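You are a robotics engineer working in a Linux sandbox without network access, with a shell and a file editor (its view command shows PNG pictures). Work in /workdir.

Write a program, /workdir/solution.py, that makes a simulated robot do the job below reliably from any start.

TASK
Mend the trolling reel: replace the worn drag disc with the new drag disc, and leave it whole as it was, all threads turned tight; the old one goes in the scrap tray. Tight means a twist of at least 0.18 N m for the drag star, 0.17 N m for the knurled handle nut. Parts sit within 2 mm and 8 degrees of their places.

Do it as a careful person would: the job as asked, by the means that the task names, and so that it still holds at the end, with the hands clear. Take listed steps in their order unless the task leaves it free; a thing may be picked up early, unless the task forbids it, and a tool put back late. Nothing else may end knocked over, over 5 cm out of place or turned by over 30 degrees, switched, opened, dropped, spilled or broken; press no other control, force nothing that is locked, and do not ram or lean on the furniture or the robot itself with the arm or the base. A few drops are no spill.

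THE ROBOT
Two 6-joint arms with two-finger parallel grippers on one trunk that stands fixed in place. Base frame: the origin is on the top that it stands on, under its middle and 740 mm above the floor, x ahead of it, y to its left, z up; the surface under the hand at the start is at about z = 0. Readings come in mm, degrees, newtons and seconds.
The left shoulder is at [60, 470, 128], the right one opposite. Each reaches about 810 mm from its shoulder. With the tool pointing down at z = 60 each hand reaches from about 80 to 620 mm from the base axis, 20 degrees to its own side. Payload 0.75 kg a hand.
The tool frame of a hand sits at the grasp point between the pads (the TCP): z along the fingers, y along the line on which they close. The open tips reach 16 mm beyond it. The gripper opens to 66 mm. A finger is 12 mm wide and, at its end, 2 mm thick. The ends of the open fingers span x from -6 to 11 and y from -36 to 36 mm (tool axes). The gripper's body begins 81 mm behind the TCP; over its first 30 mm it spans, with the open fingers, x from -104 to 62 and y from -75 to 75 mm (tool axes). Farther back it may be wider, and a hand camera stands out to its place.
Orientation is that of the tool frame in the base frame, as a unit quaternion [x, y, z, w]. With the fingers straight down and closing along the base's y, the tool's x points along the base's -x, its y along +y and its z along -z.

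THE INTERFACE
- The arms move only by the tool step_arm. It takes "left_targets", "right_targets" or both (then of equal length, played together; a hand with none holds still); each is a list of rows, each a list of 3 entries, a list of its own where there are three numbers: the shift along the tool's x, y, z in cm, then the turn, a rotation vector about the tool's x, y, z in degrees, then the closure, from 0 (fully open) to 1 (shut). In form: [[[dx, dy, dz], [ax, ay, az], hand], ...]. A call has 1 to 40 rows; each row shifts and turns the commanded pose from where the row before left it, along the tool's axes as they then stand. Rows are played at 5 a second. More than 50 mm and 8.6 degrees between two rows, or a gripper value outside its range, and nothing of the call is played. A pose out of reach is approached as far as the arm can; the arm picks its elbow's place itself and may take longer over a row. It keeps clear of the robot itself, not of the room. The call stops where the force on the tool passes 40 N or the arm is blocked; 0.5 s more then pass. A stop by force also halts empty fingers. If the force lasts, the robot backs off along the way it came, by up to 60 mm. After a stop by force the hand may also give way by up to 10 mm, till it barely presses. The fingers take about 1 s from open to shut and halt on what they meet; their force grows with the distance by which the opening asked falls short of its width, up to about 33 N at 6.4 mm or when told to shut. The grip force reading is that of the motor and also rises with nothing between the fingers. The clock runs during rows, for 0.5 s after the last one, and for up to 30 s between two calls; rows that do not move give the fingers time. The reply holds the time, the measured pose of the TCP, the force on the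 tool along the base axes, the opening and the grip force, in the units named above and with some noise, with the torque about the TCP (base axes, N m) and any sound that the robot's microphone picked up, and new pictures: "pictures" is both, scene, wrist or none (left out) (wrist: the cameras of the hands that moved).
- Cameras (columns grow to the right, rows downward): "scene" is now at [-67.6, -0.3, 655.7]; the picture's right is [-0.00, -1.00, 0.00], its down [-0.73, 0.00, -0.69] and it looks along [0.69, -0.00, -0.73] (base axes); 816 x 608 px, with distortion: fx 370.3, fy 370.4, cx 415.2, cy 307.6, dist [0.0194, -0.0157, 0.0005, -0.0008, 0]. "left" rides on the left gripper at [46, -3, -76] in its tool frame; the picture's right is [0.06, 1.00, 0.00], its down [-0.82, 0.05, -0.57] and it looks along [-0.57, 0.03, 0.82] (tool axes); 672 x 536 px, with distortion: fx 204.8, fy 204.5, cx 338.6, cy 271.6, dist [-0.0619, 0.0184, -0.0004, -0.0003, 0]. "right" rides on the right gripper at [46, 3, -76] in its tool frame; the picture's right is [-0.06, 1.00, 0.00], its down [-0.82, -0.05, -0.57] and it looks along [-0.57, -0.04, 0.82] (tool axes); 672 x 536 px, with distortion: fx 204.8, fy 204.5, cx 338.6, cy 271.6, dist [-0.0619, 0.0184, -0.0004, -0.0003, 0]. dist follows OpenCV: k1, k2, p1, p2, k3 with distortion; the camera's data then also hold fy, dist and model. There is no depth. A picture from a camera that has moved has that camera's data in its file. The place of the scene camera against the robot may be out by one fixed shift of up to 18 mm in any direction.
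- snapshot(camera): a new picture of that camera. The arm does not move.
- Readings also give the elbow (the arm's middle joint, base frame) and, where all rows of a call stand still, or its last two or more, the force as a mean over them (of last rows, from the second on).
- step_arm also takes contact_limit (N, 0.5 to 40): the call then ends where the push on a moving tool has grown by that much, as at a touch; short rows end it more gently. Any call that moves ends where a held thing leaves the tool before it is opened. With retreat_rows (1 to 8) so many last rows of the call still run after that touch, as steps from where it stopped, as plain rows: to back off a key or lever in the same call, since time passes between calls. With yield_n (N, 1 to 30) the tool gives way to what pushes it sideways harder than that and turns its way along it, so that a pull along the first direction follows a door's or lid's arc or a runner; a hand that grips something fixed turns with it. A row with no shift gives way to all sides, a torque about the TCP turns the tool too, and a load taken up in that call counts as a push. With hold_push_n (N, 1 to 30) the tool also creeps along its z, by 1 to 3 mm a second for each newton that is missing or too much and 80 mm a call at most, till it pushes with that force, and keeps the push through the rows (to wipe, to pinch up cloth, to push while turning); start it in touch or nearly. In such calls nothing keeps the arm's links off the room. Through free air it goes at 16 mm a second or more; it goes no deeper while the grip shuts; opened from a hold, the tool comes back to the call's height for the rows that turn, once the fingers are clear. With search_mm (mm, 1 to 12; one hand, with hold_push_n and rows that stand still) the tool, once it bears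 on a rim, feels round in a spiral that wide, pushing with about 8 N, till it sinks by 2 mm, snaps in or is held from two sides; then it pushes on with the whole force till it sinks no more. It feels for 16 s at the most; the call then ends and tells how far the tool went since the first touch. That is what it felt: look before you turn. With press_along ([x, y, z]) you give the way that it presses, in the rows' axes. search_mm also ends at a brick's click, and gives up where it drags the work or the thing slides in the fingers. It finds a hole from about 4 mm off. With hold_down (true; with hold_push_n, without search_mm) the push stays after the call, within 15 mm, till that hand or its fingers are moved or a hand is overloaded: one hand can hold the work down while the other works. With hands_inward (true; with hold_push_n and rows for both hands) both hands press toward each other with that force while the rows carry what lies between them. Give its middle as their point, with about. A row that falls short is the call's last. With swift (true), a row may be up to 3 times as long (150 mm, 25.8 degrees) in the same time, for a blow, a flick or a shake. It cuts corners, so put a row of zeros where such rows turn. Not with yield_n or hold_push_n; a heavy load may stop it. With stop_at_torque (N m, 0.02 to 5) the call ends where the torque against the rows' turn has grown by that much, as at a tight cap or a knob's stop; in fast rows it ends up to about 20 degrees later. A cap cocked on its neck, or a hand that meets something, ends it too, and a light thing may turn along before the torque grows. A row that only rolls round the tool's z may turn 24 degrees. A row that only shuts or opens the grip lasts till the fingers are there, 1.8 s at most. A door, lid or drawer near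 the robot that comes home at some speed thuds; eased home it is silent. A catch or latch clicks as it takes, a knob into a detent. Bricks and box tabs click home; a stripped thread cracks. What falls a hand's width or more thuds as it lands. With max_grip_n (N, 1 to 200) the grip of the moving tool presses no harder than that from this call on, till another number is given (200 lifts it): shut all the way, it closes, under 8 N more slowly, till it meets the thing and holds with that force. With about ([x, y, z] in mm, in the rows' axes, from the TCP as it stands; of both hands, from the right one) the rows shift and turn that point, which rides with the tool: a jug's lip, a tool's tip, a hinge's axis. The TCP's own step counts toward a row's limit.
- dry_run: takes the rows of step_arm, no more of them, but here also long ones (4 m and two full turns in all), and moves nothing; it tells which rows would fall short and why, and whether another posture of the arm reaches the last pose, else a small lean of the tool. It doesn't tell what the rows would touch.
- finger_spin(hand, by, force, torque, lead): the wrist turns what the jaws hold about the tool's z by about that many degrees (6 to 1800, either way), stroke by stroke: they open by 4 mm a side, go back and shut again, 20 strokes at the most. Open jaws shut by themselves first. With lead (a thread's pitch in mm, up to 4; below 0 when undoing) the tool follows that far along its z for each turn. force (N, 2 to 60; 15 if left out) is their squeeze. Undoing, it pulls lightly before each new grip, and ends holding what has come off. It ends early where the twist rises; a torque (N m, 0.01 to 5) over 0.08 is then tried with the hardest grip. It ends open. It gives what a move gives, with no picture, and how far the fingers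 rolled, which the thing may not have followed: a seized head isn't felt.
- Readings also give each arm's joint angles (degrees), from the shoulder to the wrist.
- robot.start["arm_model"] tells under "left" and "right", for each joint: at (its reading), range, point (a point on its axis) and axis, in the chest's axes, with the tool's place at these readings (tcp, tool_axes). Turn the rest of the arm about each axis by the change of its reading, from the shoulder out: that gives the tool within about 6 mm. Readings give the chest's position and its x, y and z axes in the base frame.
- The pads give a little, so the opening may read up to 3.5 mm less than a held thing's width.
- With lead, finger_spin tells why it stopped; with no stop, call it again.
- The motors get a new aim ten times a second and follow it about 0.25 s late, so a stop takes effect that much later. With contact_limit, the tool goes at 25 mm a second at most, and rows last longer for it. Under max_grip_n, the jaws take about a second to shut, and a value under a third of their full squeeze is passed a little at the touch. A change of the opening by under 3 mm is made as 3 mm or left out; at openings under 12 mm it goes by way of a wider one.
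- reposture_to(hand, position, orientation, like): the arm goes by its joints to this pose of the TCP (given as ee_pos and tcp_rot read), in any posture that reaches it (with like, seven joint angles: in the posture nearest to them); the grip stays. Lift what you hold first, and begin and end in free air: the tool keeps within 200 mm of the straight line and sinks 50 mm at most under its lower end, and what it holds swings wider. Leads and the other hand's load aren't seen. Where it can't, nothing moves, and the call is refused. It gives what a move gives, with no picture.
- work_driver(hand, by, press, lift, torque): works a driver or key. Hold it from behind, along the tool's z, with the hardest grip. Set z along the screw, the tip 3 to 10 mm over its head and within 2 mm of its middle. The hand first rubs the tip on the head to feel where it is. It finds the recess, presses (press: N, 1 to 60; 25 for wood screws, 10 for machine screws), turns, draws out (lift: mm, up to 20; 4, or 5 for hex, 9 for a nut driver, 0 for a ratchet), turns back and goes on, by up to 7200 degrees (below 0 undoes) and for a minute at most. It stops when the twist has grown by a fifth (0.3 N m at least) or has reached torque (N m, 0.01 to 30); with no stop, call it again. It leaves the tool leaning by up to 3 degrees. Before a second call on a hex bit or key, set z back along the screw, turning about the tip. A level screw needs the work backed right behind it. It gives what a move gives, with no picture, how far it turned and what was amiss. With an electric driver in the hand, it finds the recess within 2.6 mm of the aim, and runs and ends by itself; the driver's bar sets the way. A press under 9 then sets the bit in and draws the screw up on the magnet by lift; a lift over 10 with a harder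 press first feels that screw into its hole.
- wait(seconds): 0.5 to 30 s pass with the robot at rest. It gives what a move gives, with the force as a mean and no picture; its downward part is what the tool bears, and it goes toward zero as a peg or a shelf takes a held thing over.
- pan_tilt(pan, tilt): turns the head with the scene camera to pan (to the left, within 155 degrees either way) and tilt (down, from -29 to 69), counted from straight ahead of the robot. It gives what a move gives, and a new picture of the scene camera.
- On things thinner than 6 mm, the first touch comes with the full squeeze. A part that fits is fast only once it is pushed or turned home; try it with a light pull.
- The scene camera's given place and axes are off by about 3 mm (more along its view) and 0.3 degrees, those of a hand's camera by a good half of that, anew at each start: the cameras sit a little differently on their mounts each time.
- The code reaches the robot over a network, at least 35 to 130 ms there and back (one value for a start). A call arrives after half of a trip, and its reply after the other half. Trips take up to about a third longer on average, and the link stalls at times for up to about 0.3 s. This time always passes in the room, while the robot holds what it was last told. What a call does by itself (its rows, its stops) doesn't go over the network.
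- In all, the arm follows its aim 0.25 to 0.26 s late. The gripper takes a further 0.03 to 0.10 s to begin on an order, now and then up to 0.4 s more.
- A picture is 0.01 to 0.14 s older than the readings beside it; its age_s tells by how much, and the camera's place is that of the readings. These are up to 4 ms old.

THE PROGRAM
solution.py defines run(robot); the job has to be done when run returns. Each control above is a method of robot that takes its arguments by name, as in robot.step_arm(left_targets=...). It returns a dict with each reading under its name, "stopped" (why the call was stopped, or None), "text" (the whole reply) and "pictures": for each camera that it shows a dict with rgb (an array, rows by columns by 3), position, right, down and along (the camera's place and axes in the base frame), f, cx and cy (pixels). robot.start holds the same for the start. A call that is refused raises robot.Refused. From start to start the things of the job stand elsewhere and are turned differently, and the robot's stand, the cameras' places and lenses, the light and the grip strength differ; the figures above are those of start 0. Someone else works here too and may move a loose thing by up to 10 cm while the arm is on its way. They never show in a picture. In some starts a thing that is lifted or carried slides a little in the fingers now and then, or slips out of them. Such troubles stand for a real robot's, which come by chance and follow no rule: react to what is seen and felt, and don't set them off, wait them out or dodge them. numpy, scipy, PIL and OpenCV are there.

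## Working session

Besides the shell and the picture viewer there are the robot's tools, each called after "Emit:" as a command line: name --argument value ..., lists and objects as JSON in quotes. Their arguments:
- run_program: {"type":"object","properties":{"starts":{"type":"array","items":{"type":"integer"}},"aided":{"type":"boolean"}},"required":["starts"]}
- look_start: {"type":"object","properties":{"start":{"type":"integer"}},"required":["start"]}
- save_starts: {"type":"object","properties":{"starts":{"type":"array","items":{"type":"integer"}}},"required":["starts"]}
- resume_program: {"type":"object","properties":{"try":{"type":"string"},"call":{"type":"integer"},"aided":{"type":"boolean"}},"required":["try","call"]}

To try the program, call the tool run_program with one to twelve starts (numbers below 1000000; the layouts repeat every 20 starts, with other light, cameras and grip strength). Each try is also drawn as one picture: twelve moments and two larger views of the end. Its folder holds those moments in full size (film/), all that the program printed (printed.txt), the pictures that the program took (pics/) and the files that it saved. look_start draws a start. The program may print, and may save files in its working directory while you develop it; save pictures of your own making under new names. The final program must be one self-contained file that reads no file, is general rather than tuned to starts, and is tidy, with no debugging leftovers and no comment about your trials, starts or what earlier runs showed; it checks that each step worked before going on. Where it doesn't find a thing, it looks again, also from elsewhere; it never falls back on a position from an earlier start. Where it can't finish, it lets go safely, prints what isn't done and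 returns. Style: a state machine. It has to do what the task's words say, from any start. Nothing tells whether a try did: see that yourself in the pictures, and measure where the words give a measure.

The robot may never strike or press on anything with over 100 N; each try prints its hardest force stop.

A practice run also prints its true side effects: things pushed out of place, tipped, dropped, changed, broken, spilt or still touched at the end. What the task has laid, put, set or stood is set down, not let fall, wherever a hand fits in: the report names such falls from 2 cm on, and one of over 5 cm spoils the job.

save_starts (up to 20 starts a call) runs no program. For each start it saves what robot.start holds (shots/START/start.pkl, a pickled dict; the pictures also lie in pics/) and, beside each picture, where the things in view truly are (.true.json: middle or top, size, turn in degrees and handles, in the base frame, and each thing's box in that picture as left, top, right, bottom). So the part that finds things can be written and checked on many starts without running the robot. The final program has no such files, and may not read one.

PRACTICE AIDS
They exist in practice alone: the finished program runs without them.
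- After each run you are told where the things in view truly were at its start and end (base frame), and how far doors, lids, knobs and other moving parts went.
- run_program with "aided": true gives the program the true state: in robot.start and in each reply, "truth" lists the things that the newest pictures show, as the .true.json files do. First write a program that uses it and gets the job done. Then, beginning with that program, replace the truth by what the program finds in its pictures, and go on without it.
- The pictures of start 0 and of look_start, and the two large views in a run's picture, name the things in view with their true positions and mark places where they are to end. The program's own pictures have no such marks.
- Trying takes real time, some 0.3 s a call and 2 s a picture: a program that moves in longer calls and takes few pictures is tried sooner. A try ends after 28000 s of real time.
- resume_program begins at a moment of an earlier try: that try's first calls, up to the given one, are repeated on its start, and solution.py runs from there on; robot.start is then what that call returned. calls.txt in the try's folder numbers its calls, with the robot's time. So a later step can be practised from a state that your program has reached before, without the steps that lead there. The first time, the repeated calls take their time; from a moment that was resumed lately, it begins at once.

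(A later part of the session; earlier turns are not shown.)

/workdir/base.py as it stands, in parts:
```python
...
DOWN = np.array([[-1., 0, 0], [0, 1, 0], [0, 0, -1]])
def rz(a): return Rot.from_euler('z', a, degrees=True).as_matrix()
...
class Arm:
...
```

```bash
cd /workdir; ls runs/002_start0 runs/002_start0/pics runs/002_start0/film; cat runs/002_start0/printed.txt | cut -c1-400 | head -40; cat runs/002_start0/calls.txt | cut -c1-200; python3 -c "
import pickle
L=pickle.load(open('runs/002_start0/log.pkl','rb'))
print(L[12]['text']); print(L[12].keys())
"
```

```text
runs/002_start0:
calls.txt
film
film.png
log.pkl
pics
printed.txt
solution.py

runs/002_start0/film:
00_0s.png
01_7s.png
02_7s.png
03_13s.png
04_13s.png
05_18s.png
06_18s.png
07_24s.png
08_24s.png
09_30s.png
10_30s.png
11_34s.png

runs/002_start0/pics:
000_left.json
000_left.png
000_right.json
000_right.png
000_scene.json
000_scene.png
001_left.json
001_left.png
002_left.json
002_left.png
003_left.json
003_left.png
005_left.json
005_left.png
006_left.json
006_left.png
007_left.json
007_left.png
010_left.json
010_left.png
011_left.json
011_left.png
013_left.json
013_left.png
014_left.json
014_left.png
015_left.json
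015_left.png
017_left.json
017_left.png
018_left.json
018_left.png
019_left.json
019_left.png
020_left.json
020_left.png
022_left.json
022_left.png
[{'name': 'new drag disc', 'centre': [262.0, 64.0, 19.0], 'size': [38.0, 36.0, 6.0], 'yaw': -88.0, 'tilt': 0, 'foot_top_z': [16.0, 22.0]}, {'name': 'drag spring stack', 'centre': [300.0, 200.0, 118.0], 'size': [24.0, 23.0, 8.0], 'yaw': -90.0, 'tilt': 0, 'foot_top_z': [114.0, 122.0]}, {'name': 'crank handle', 'centre': [300.0, 200.0, 160.0], 'size': [120.0, 19.0, 30.0], 'yaw': -90.0, 'tilt': 0, 'fo
 t 3.0 cmd [561.77 321.48 230.  ] got [561.4 319.7 233.4] d [-0.37 -1.78  3.4 ] rot [-0.62 -0.06 -0.04] f [ 0.6 -2.4  4.1] m [0.06 0.14 0.08] w 66.0 q [19.3  7.4  0.  88.7 -9.7 44.6 16. ] None
 t 5.0 cmd [543.68 192.74 230.  ] got [542.2 195.  226.5] d [-1.48  2.26 -3.5 ] rot [ 0.15  0.5  -0.01] f [-9.4  9.  -4.6] m [-0.11 -0.02 -0.16] w 66.0 q [ 35.9  16.1   0.   77.6 -22.   52.5  35.9] None
 t 7.0 cmd [525.59  64.01 230.  ] got [525.1  64.3 226. ] d [-0.49  0.29 -4.  ] rot [ 0.48  0.48 -0.26] f [-12.4  14.9  -6.1] m [-0.08 -0.01 -0.17] w 66.0 q [ 48.9  34.3   0.   48.5 -26.8  67.8  44.1] None
 t 8.8 cmd [485.98  69.57 130.  ] got [488.8  70.3 118.2] d [  2.82   0.73 -11.8 ] rot [1.02 0.7  0.3 ] f [  9.7 -12.5  -1. ] m [0.13 0.09 0.01] w 66.0 q [ 51.7  30.2   0.   76.1 -35.8  49.8  61.3] None
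 t 10.8 cmd [504.07 198.31 130.  ] got [505.  196.6 122.8] d [ 0.93 -1.71 -7.2 ] rot [0.27 0.86 0.39] f [ 8.9 -9.7 -1.9] m [0.11 0.05 0.11] w 66.0 q [ 38.8  15.5   0.   98.9 -34.2  35.9  53.8] None
 t 12.7 cmd [522.16 327.04 130.  ] got [522.5 325.4 123.1] d [ 0.34 -1.64 -6.9 ] rot [-0.04  1.03  0.27] f [ 9.9 -4.7 -1.4] m [0.07 0.12 0.09] w 66.0 q [ 20.6   7.    0.  110.7 -18.8  25.2  27.4] None
time: 12.7
left_ee_pos: [522.5, 325.4, 123.1]
left_tcp_rot: [0.063, 0.941, -0.024, 0.333]
left_wrist_force: [9.9, -4.7, -1.4]
left_mean force: [9.83, -5.11, -1.61]
left_moment: [0.07, 0.12, 0.09]
left_gripper_width: 66.0
left_finger_force: 0.0
left_joint angles: [20.6, 7.0, 0.0, 110.7, -18.8, 25.2, 27.4]
left_elbow: [149.8, 435.9, 418.0]
right_ee_pos: [300.7, -469.7, 324.1]
right_tcp_rot: [-0.004, 1.0, 0.0, -0.007]
right_wrist_force: [1.0, -0.4, -0.3]
right_mean force: [0.58, 0.04, 0.49]
right_moment: [0.01, 0.09, 0.01]
right_gripper_width: 66.0
right_finger_force: 0.1
right_joint angles: [0.1, -19.0, 0.0, 91.0, 0.0, 108.9, -0.4]
right_elbow: [18.0, -470.0, 430.8]
left joints allow a turn about the tool's z of: [200.0, -150.0]
chest position: [0.2, -0.1, 128.1]
chest axes: [[1.0, 0.0, 0.0], [0.0, 1.0, 0.0], [0.0, 0.0, 1.0]]
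head pan, tilt: [-0.2, 46.6]
 t 14.5 cmd [450. 320. 260.] got [448.5 321.  257.6] d [-1.5  1.  -2.4] rot [ 0.    0.11 -0.34] f [-10.3   3.6  -6.1] m [ 0.09 -0.02 -0.07] w 66.0 q [21.  12.   0.  68.8  0.  99.4 20.6] None
 t 16.9 cmd [300. 200. 260.] got [303.4 198.7 256.8] d [ 3.4 -1.3 -3.2] rot [0.46 0.46 0.  ] f [ 8.7 -7.5  4.8] m [ 0.06  0.11 -0.13] w 66.0 q [48.1  1.6  0.  82.6  0.  96.4 48. ] None
 t 18.3 cmd [300. 200. 200.] got [303.2 199.  199.4] d [ 3.2 -1.  -0.6] rot [0.34 0.23 0.  ] f [ 6.6 -5.4  3.4] m [ 0.03  0.19 -0.09] w 66.0 q [48.1  1.3  0.  93.9  0.  85.1 48.1] None
 t 20.1 cmd [330. 200. 220.] got [329.1 200.6 219.5] d [-0.9  0.6 -0.5] rot [0.19 0.07 0.31] f [-11.2   7.9  -5.4] m [ 0.05 -0.18  0.18] w 66.0 q [ 37.3  17.    0.   72.4  15.9 110.3  40.5] None
 t 21.9 cmd [250. 200. 230.] got [251.9 198.2 227.5] d [ 1.9 -1.8 -2.5] rot [0.34 0.23 0.  ] f [ 6.  -7.3  4.1] m [ 0.05  0.16 -0.11] w 66.0 q [54.7 -4.7  0.  95.6  0.  89.7 54.6] None
 t 23.7 cmd [230. 200. 200.] got [231.3 198.7 198.4] d [ 1.3 -1.3 -1.6] rot [0.8  0.09 0.1 ] f [ 2.9 -9.2  2.3] m [ 0.16  0.13 -0.03] w 66.0 q [ 75.3 -13.2   0.  115.2 -30.5  73.1  83. ] None
 t 24.6 cmd [220. 200. 130.] got [225.7 199.4 163. ] d [ 5.7 -0.6 33. ] rot [-0.31 -0.16  0.27] f [ 2.  -0.2  4.4] m [ 0.12  0.15 -0.02] w 66.0 q [ 76.5 -12.2   0.  121.4 -32.1  66.7  88.7] None
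 t 26.4 cmd [220. 200. 230.] got [222.7 202.2 257.6] d [ 2.7  2.2 27.6] rot [ 0.34 -0.34  0.  ] f [-4.8  7.1 -6.8] m [-0.08 -0.14  0.11] w 66.0 q [59.  -8.5  0.  93.9 -0.4 94.7 58.9] None
 t 28.4 cmd [262.  64. 200.] got [267.7  66.3 228.1] d [ 5.7  2.3 28.1] rot [ 0.57 -0.23 -0.11] f [-6.5 13.1 -6.5] m [-0.05 -0.09 -0.12] w 66.0 q [63.  19.9  0.  62.8 -0.4 97.8 62.7] None
 t 30.2 cmd [262.  64.  80.] got [269.4  63.3 112.2] d [ 7.4 -0.7 32.2] rot [-0.11 -0.57 -0.23] f [ 1.  -1.2  4.5] m [ 0.11  0.02 -0.08] w 66.0 q [63.  21.5  0.  82.6 -0.4 75.6 62.9] None
1 3.0 s step_arm
2 5.0 s step_arm
3 7.0 s step_arm
4 8.8 s step_arm
5 10.8 s step_arm
6 12.7 s step_arm
7 14.5 s step_arm
8 16.9 s step_arm
9 18.3 s step_arm
10 20.1 s step_arm
11 21.9 s step_arm
12 23.7 s step_arm
13 24.6 s step_arm
14 26.4 s step_arm
15 28.4 s step_arm
16 30.2 s step_arm
17 31.6 s step_arm
18 33.6 s step_arm
time: 24.6
left_ee_pos: [225.7, 199.4, 163.0]
left_tcp_rot: [-0.003, 0.965, -0.002, 0.26]
left_wrist_force: [2.0, -0.2, 4.4]
left_moment: [0.12, 0.15, -0.02]
left_gripper_width: 66.0
left_finger_force: 0.0
left_joint angles: [76.5, -12.2, 0.0, 121.4, -32.1, 66.7, 88.7]
left_elbow: [59.1, 475.1, 434.1]
left hand out of reach, approached as far as the arm can: row 2 (row 2: the arm would meet the robot's body; short by 6.0 mm and 0.0 degrees)
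right_ee_pos: [300.7, -469.7, 324.1]
right_tcp_rot: [-0.004, 1.0, 0.0, -0.007]
right_wrist_force: [-0.2, 0.1, 0.4]
right_moment: [0.03, 0.05, -0.01]
right_gripper_width: 66.0
right_finger_force: 0.1
right_joint angles: [0.1, -19.1, 0.0, 91.0, 0.0, 108.9, -0.4]
right_elbow: [18.0, -470.0, 430.8]
left joints allow a turn about the tool's z of: [20.0, -80.0]
chest position: [0.2, -0.1, 128.1]
chest axes: [[1.0, 0.0, 0.0], [0.0, 1.0, 0.0], [0.0, 0.0, 1.0]]
head pan, tilt: [-0.2, 46.6]
dict_keys(['stopped', 'text', 'time', 'left_ee_pos', 'left_tcp_rot', 'left_wrist_force', 'left_moment', 'left_gripper_width', 'left_finger_force', 'left_joint angles', 'left_elbow', 'left hand out of reach, approached as far as the arm can', 'right_ee_pos', 'right_tcp_rot', 'right_wrist_force', 'right_moment', 'right_gripper_width', 'right_finger_force', 'right_joint angles', 'right_elbow', "left joints allow a turn about the tool's z of", 'chest position', 'chest axes', 'head pan, tilt', 'truth', 'pictures'])
```

View /workdir/runs/002_start0/film.png

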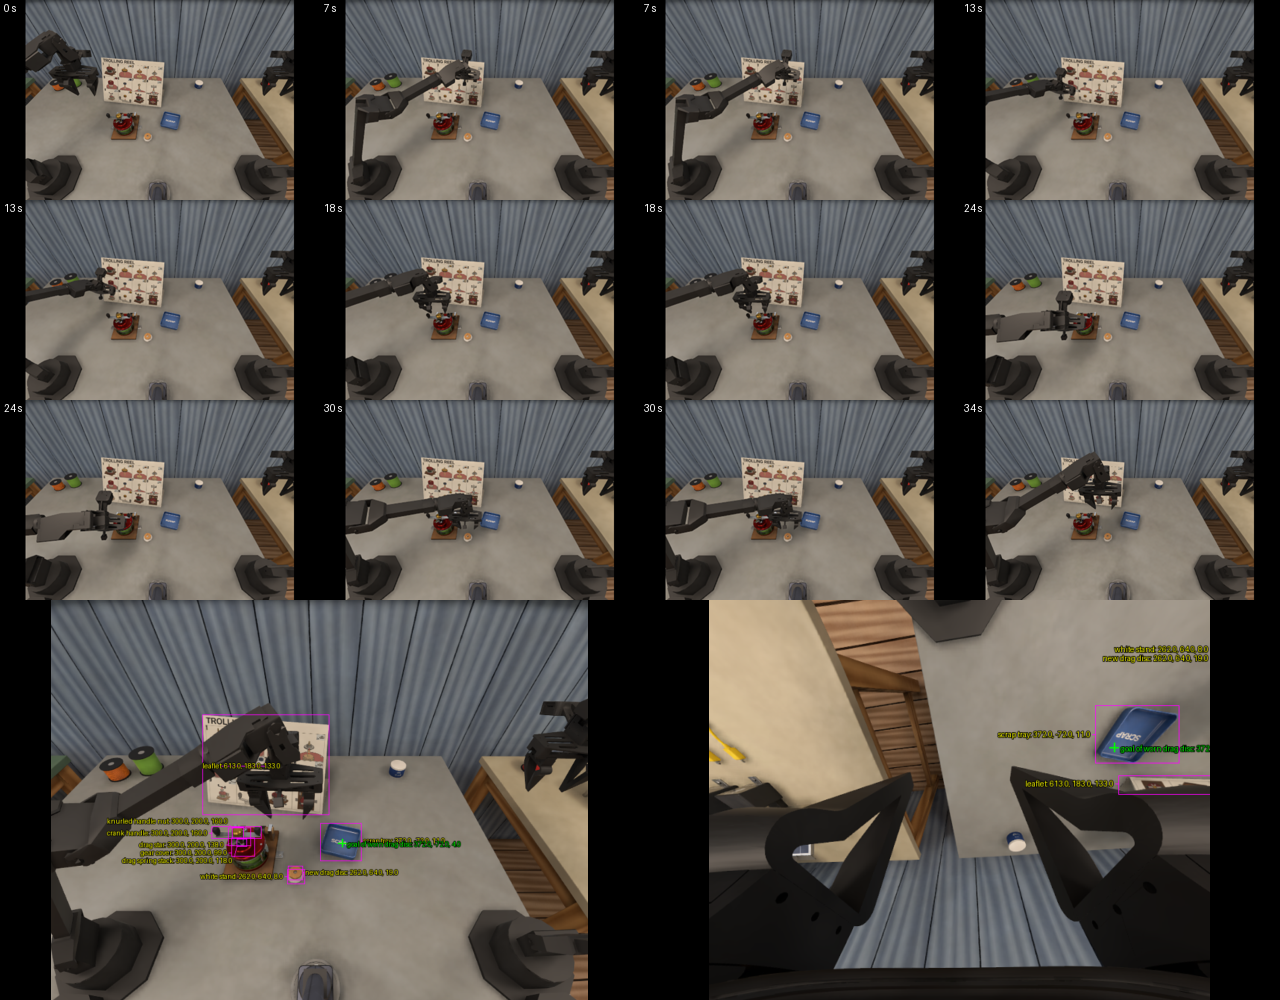

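```bash
cd /workdir; cat > mont.py <<'EOF'
import sys, cv2, numpy as np
def mont(files, out, cols=3, scale=1., crop=None, rot=False, label=True):
    ims=[]
    for f in files:
        im=cv2.imread(f) if isinstance(f,str) else f
        if crop: im=im[crop[1]:crop[3],crop[0]:crop[2]]
        if rot: im=im[::-1,::-1]
        im=cv2.resize(im,None,fx=scale,fy=scale,interpolation=cv2.INTER_CUBIC if scale>1 else cv2.INTER_AREA)
        if label and isinstance(f,str): cv2.putText(im,f.split('/')[-1][:-4],(3,14),0,.5,(0,255,255),1)
        ims.append(im)
    H=max(i.shape[0] for i in ims); W=max(i.shape[1] for i in ims)
    ims=[cv2.copyMakeBorder(i,0,H-i.shape[0],0,W-i.shape[1],0) for i in ims]
    while len(ims)%cols: ims.append(np.zeros_like(ims[0]))
    cv2.imwrite(out,np.vstack([np.hstack(ims[i:i+cols]) for i in range(0,len(ims),cols)]))
EOF
python3 -c "
from mont import *
import glob
f=sorted(glob.glob('runs/002_start0/pics/*left.png'))
mont(f[1:7],'v/a.png',3,1,rot=True)
mont(f[7:13],'v/b.png',3,1)
mont(f[13:],'v/c.png',2,1)
"
```

```text
(no output)
```

View /workdir/v/a.png

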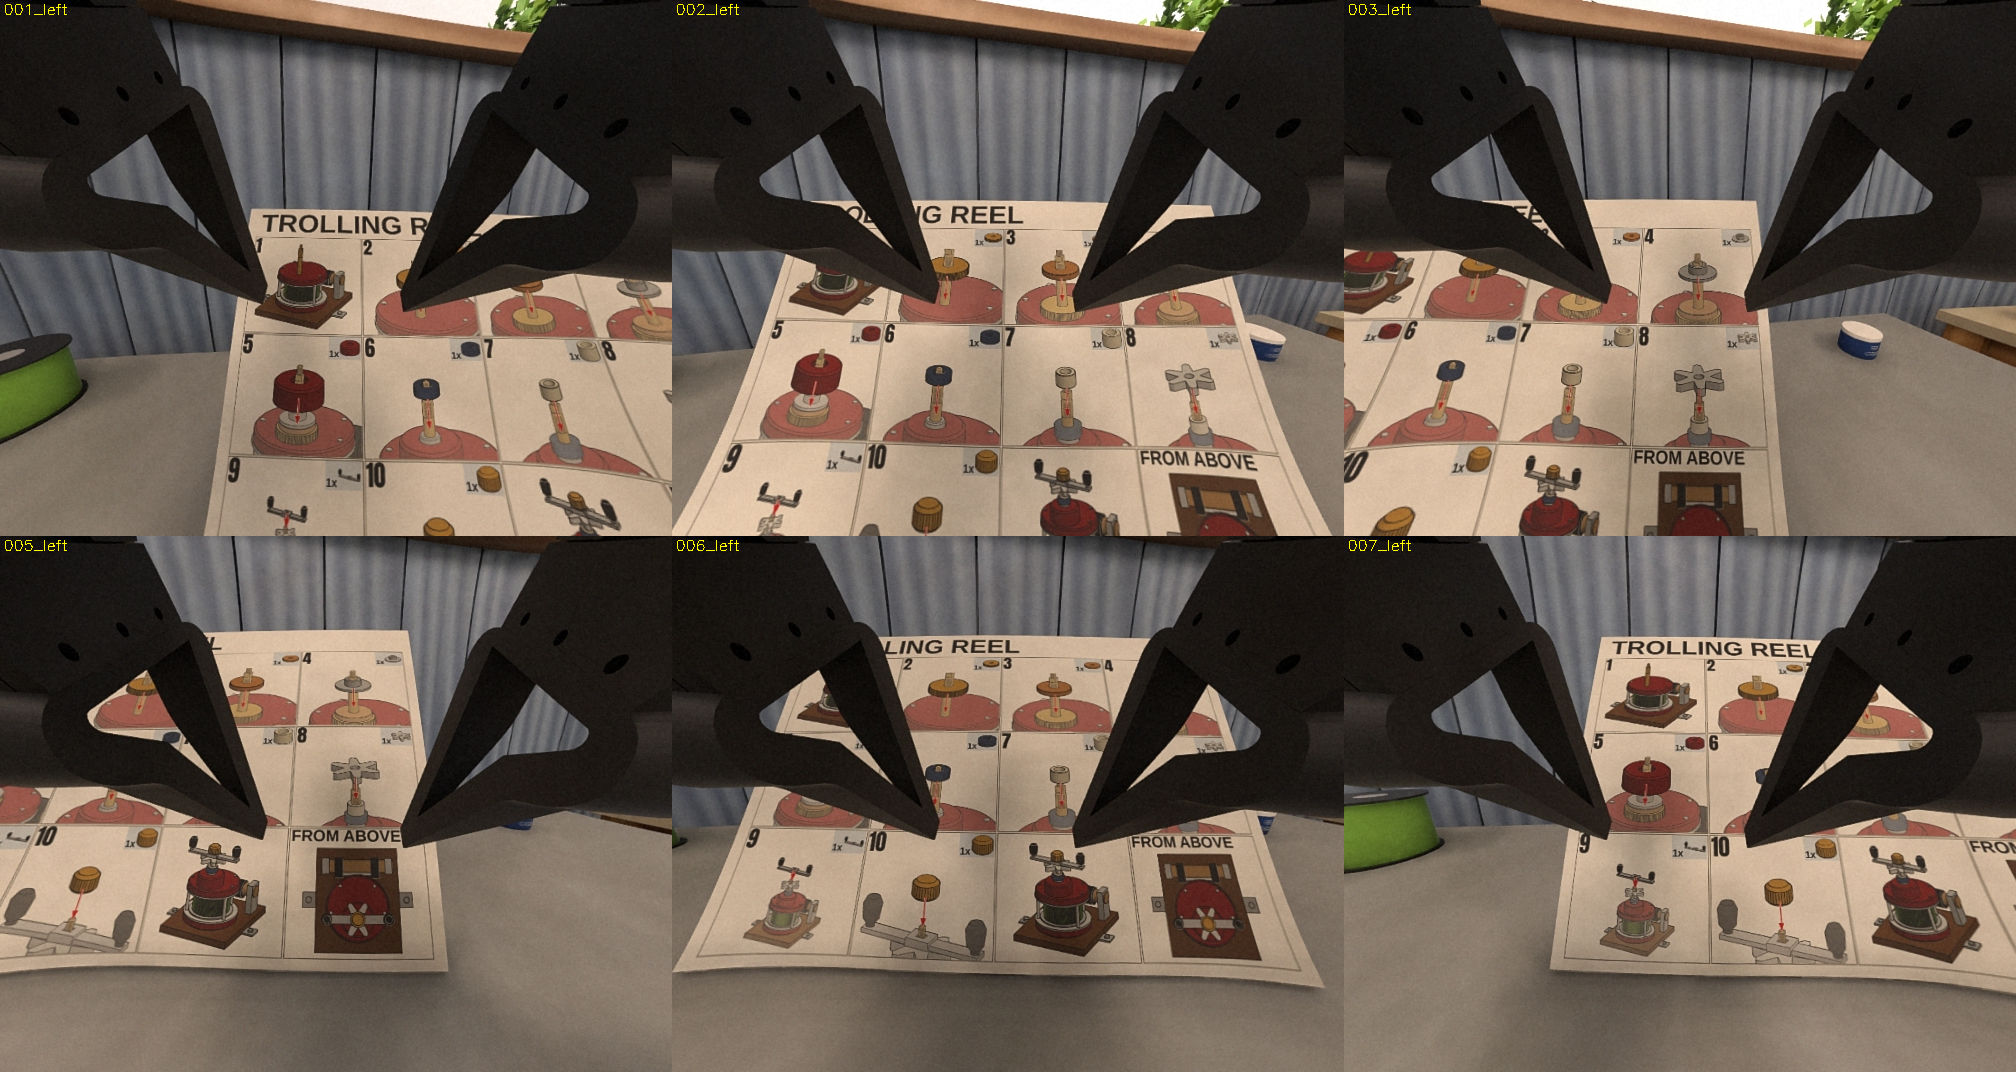

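View /workdir/v/b.png

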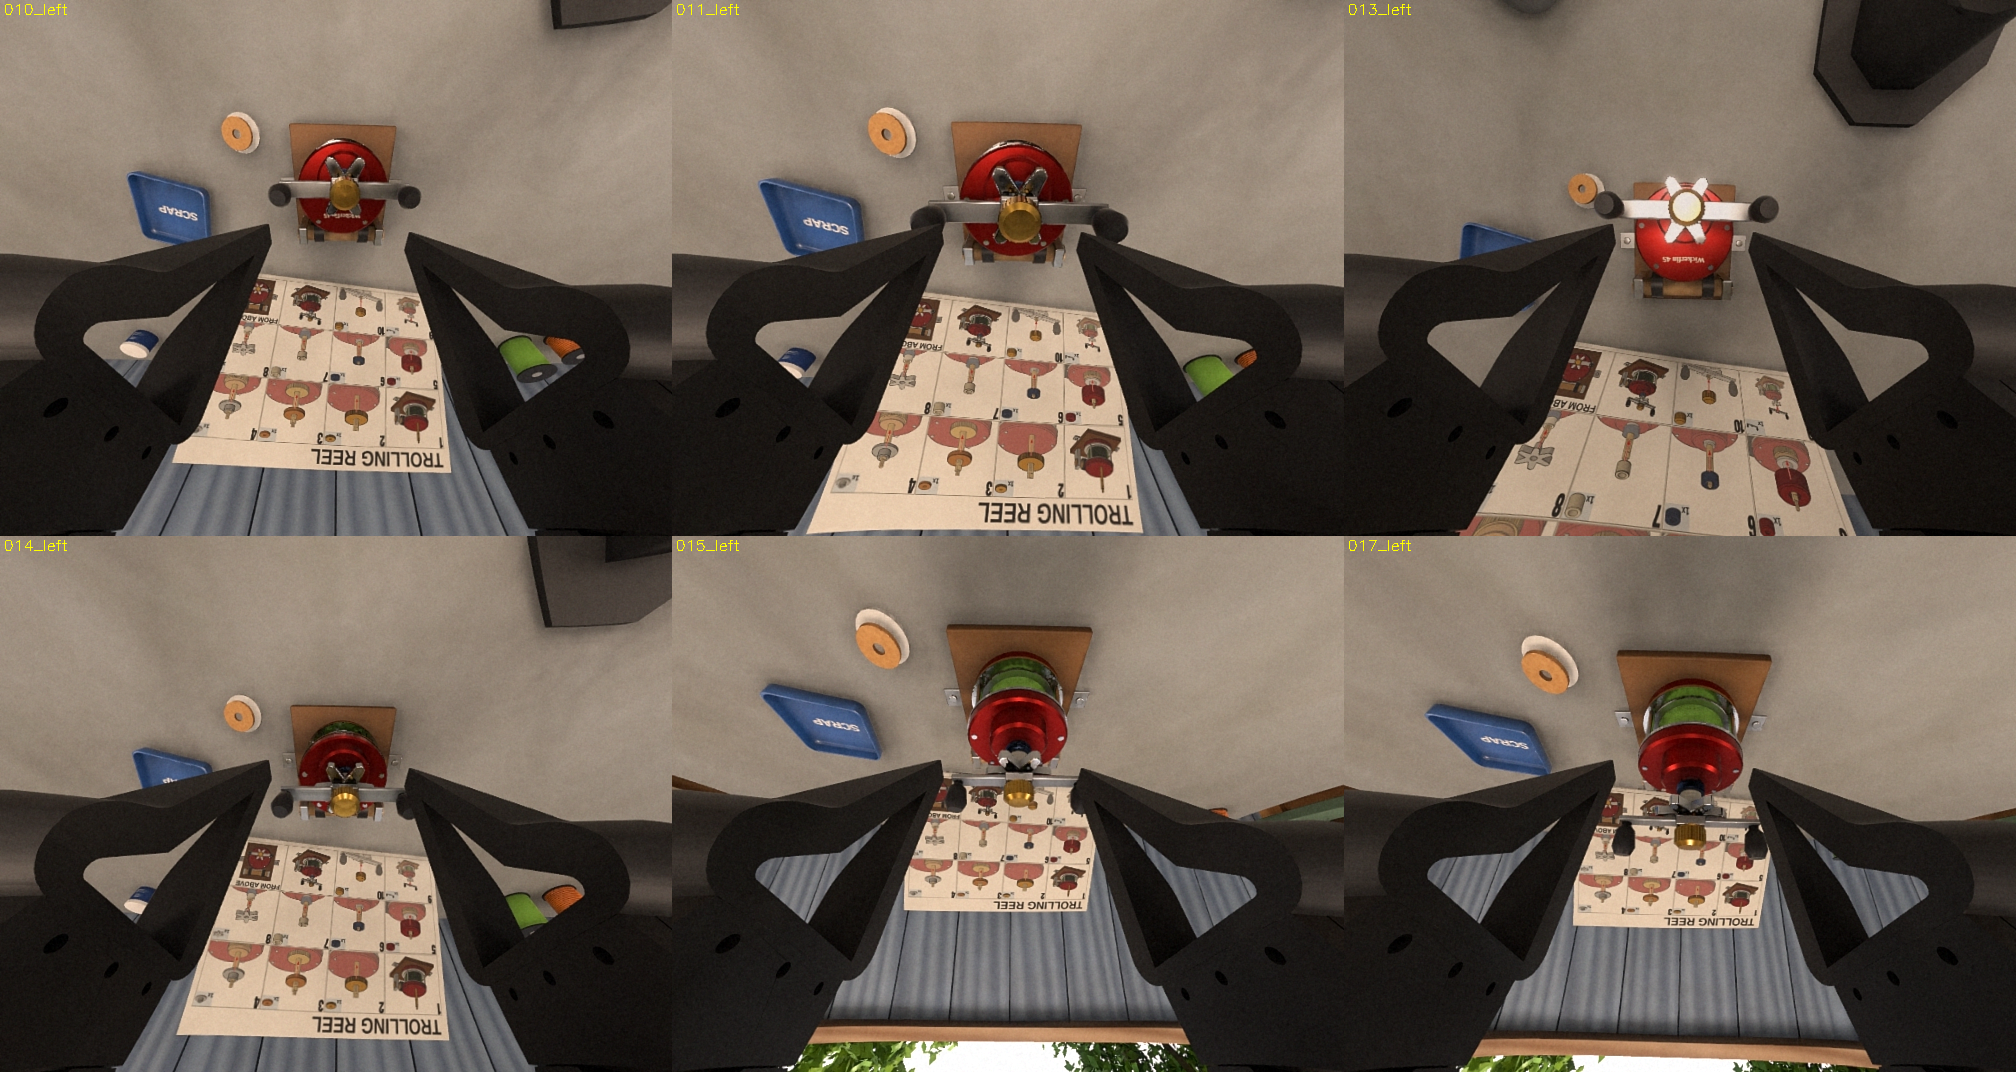

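```bash
cd /workdir; python3 -c "
from mont import *
P='runs/002_start0/pics/'
def c(n,x0,y0,x1,y1,s,rot=True):
    im=cv2.imread(P+n+'_left.png')
    if rot: im=im[::-1,::-1]
    return cv2.resize(im[y0:y1,x0:x1],None,fx=s,fy=s,interpolation=cv2.INTER_CUBIC)
mont([c('001',230,230,370,460,4),c('002',200,220,460,450,4),c('003',230,220,440,450,4)],'v/a.png',3)
mont([c('015',270,110,430,290,5,False),c('017',270,150,430,330,5,False),c('006',180,290,460,440,3),c('011',230,130,470,270,3.5,False)],'v/b.png',2)
"
```

```text
(no output)
```

View /workdir/v/a.png

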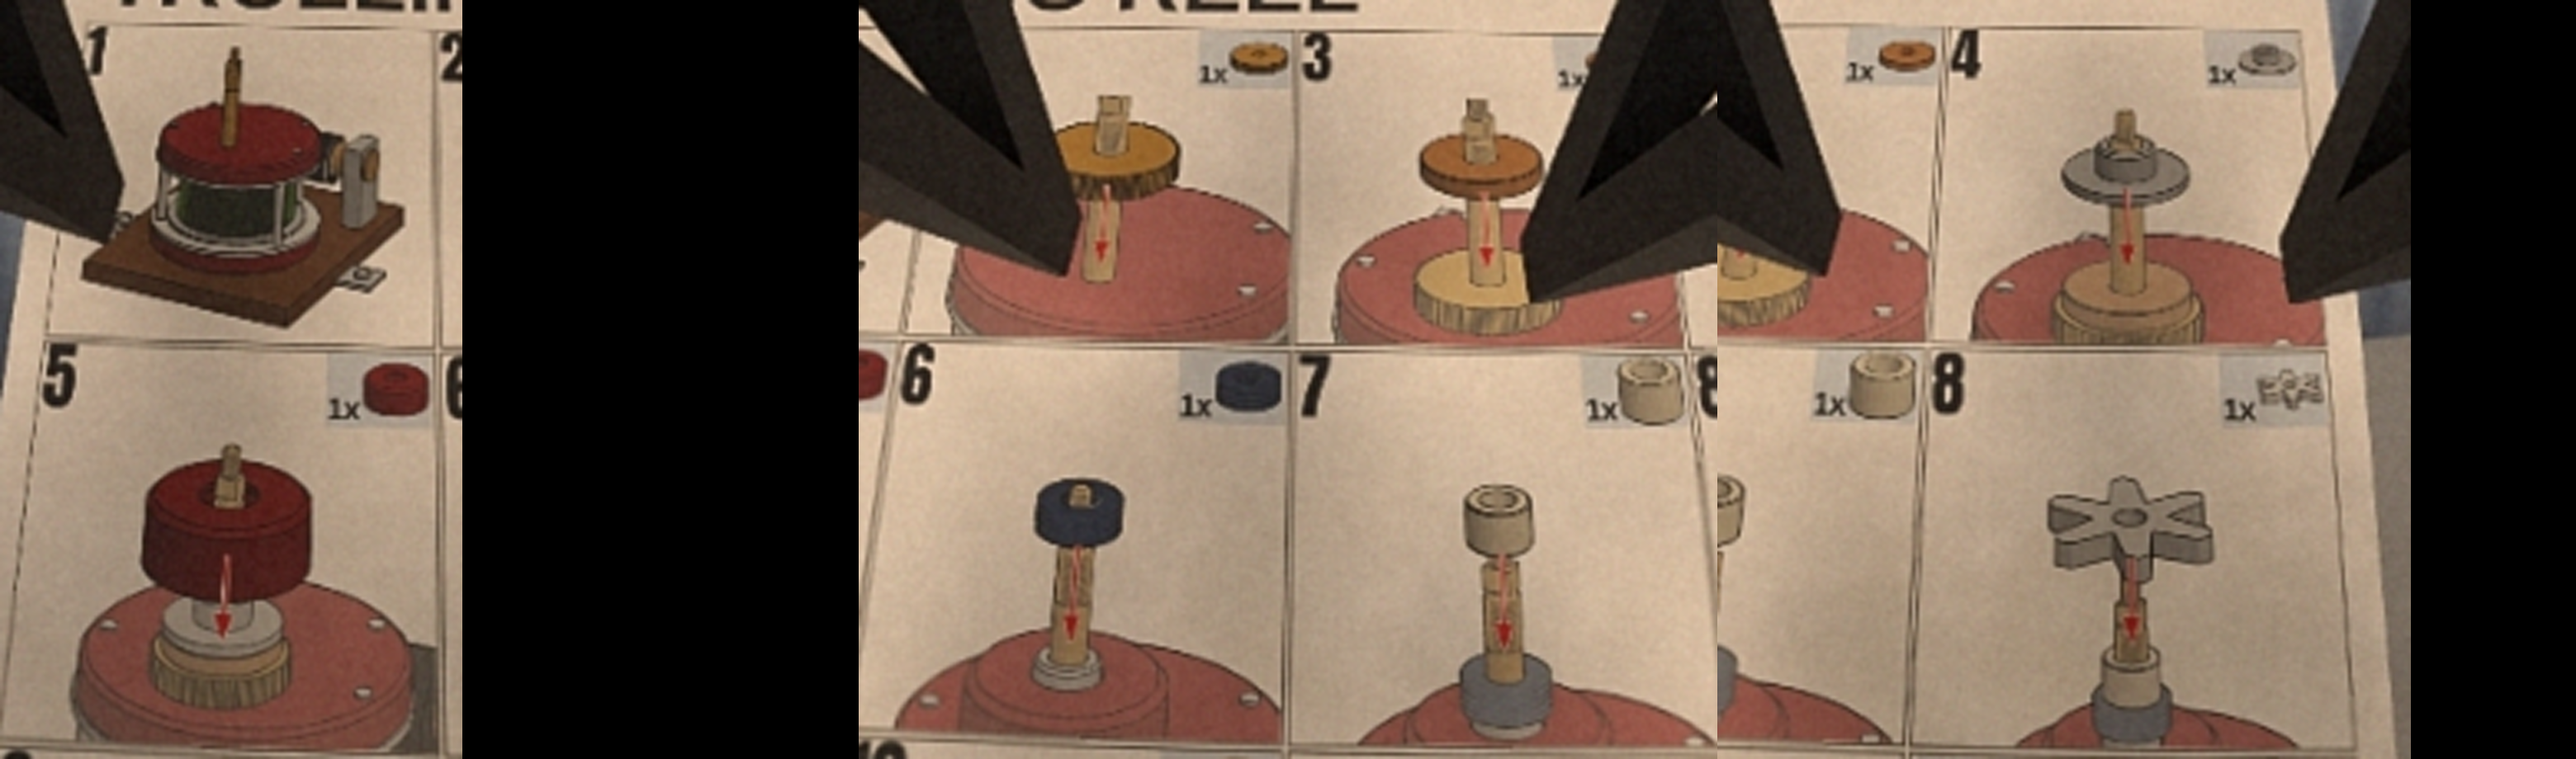

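View /workdir/v/b.png

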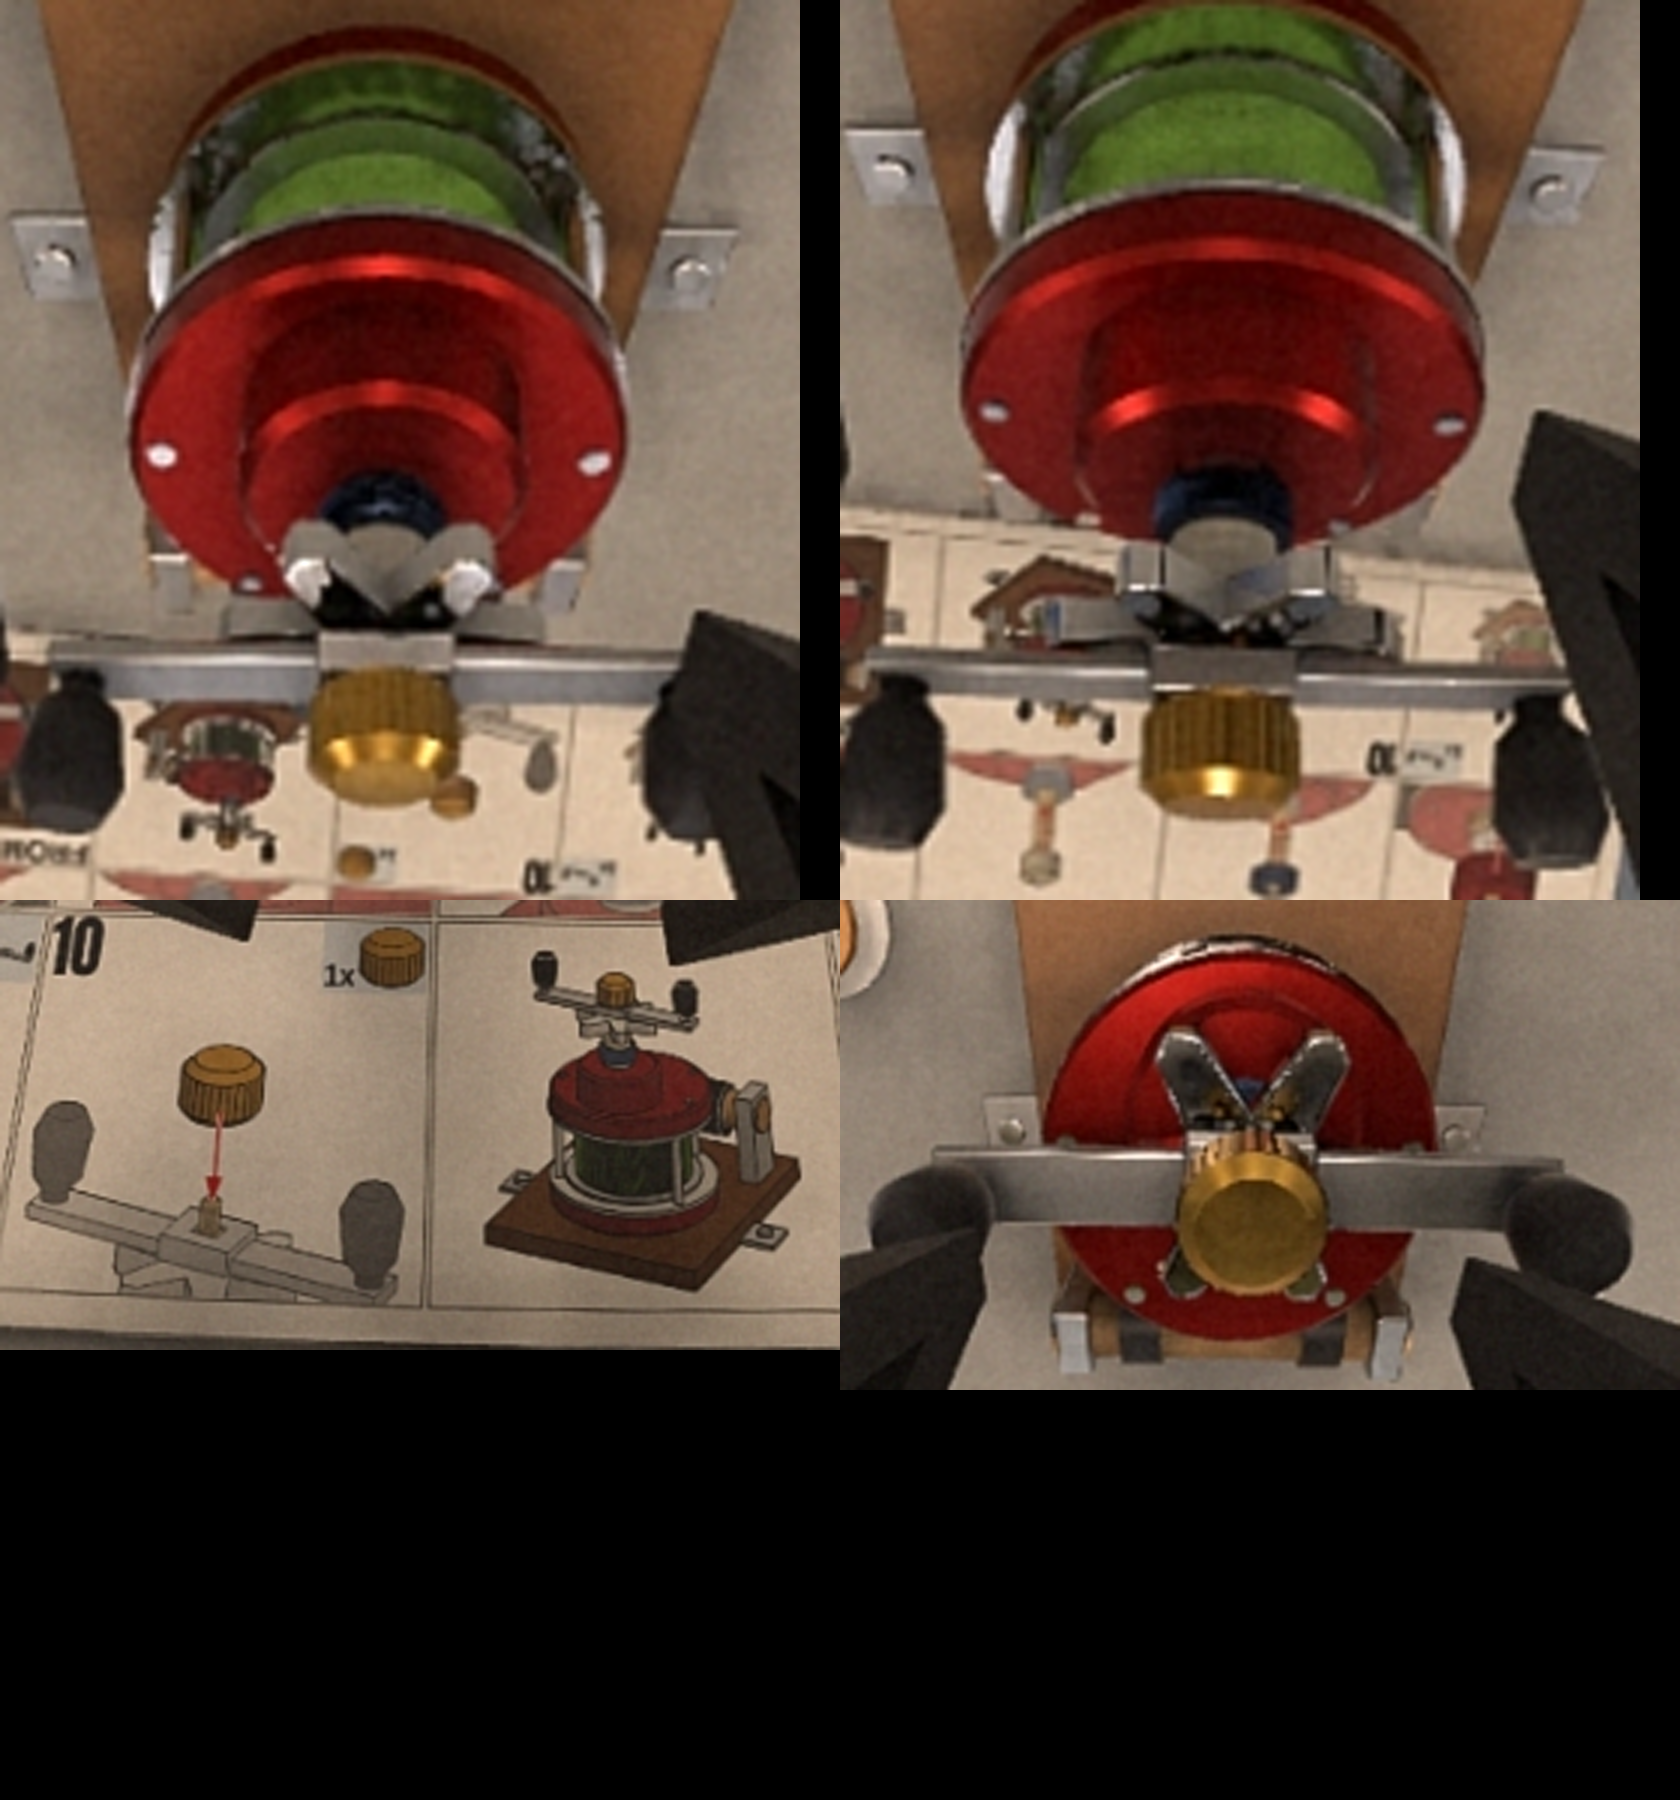

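```bash
cd /workdir; cat > e2.py <<'EOF'
def run(robot):
    a = Arm(robot, 'left')
    T = {t['name']: t for t in robot.start['truth']}
    C = np.array(T['knurled handle nut']['centre']); C[2] = 0
    rng = np.random.default_rng(int(C[0] + C[1]))
    cmds = []
    def go(p, R, pic='wrist'):
        n = len(a.log)
        r = a.go(p, R, still=2, pictures=pic)
        bad = any('out of reach' in k for k in r)
        r['cmd'] = (a.cp.copy(), a.cR.copy(), bad, a.grip)
        if bad:
            print('BAD'); a.cp, a.cR = a.p.copy(), a.R.copy()
    for z in (260, 230, 205):
        go(C + [0, 0, z], DOWN)
    for yaw in (-90, -45, 45, 90):
        go(C + [0, 0, 215], rz(yaw) @ DOWN)
    for i in range(26):
        d = rng.uniform(-1, 1, 2) * [70, 130]
        yaw = rng.uniform(-90, 60)
        R = Rot.from_rotvec(np.r_[rng.uniform(-12, 12, 2), 0], degrees=True).as_matrix() @ rz(yaw) @ DOWN
        go(C + [d[0], d[1], rng.uniform(205, 250)], R)
    a.grip = 0.65
    for k in range(2):
        for ax in range(3):
            for s in (1, -1):
                d = np.zeros(3); d[ax] = s * 18
                go(C + [0, 0, 215] + d, DOWN, 'none')
                go(C + [0, 0, 215], DOWN, 'wrist' if k == 0 else 'none')
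    for ax in range(3):
        p = C + [0, 0, 215.]
        for s in [1] * 8 + [-1] * 14 + [1] * 6:
            p[ax] += s
            go(p.copy(), DOWN, 'none')
    pickle.dump((robot.start, a.log), open('log.pkl', 'wb'))
EOF
cat base.py e2.py > solution.py
python3 -c "
from mont import *
mont([f'shots/{s}/pics/000_scene.png' for s in range(4,20)],'v/a.png',4,.5)"
```

```text
(no output)
```

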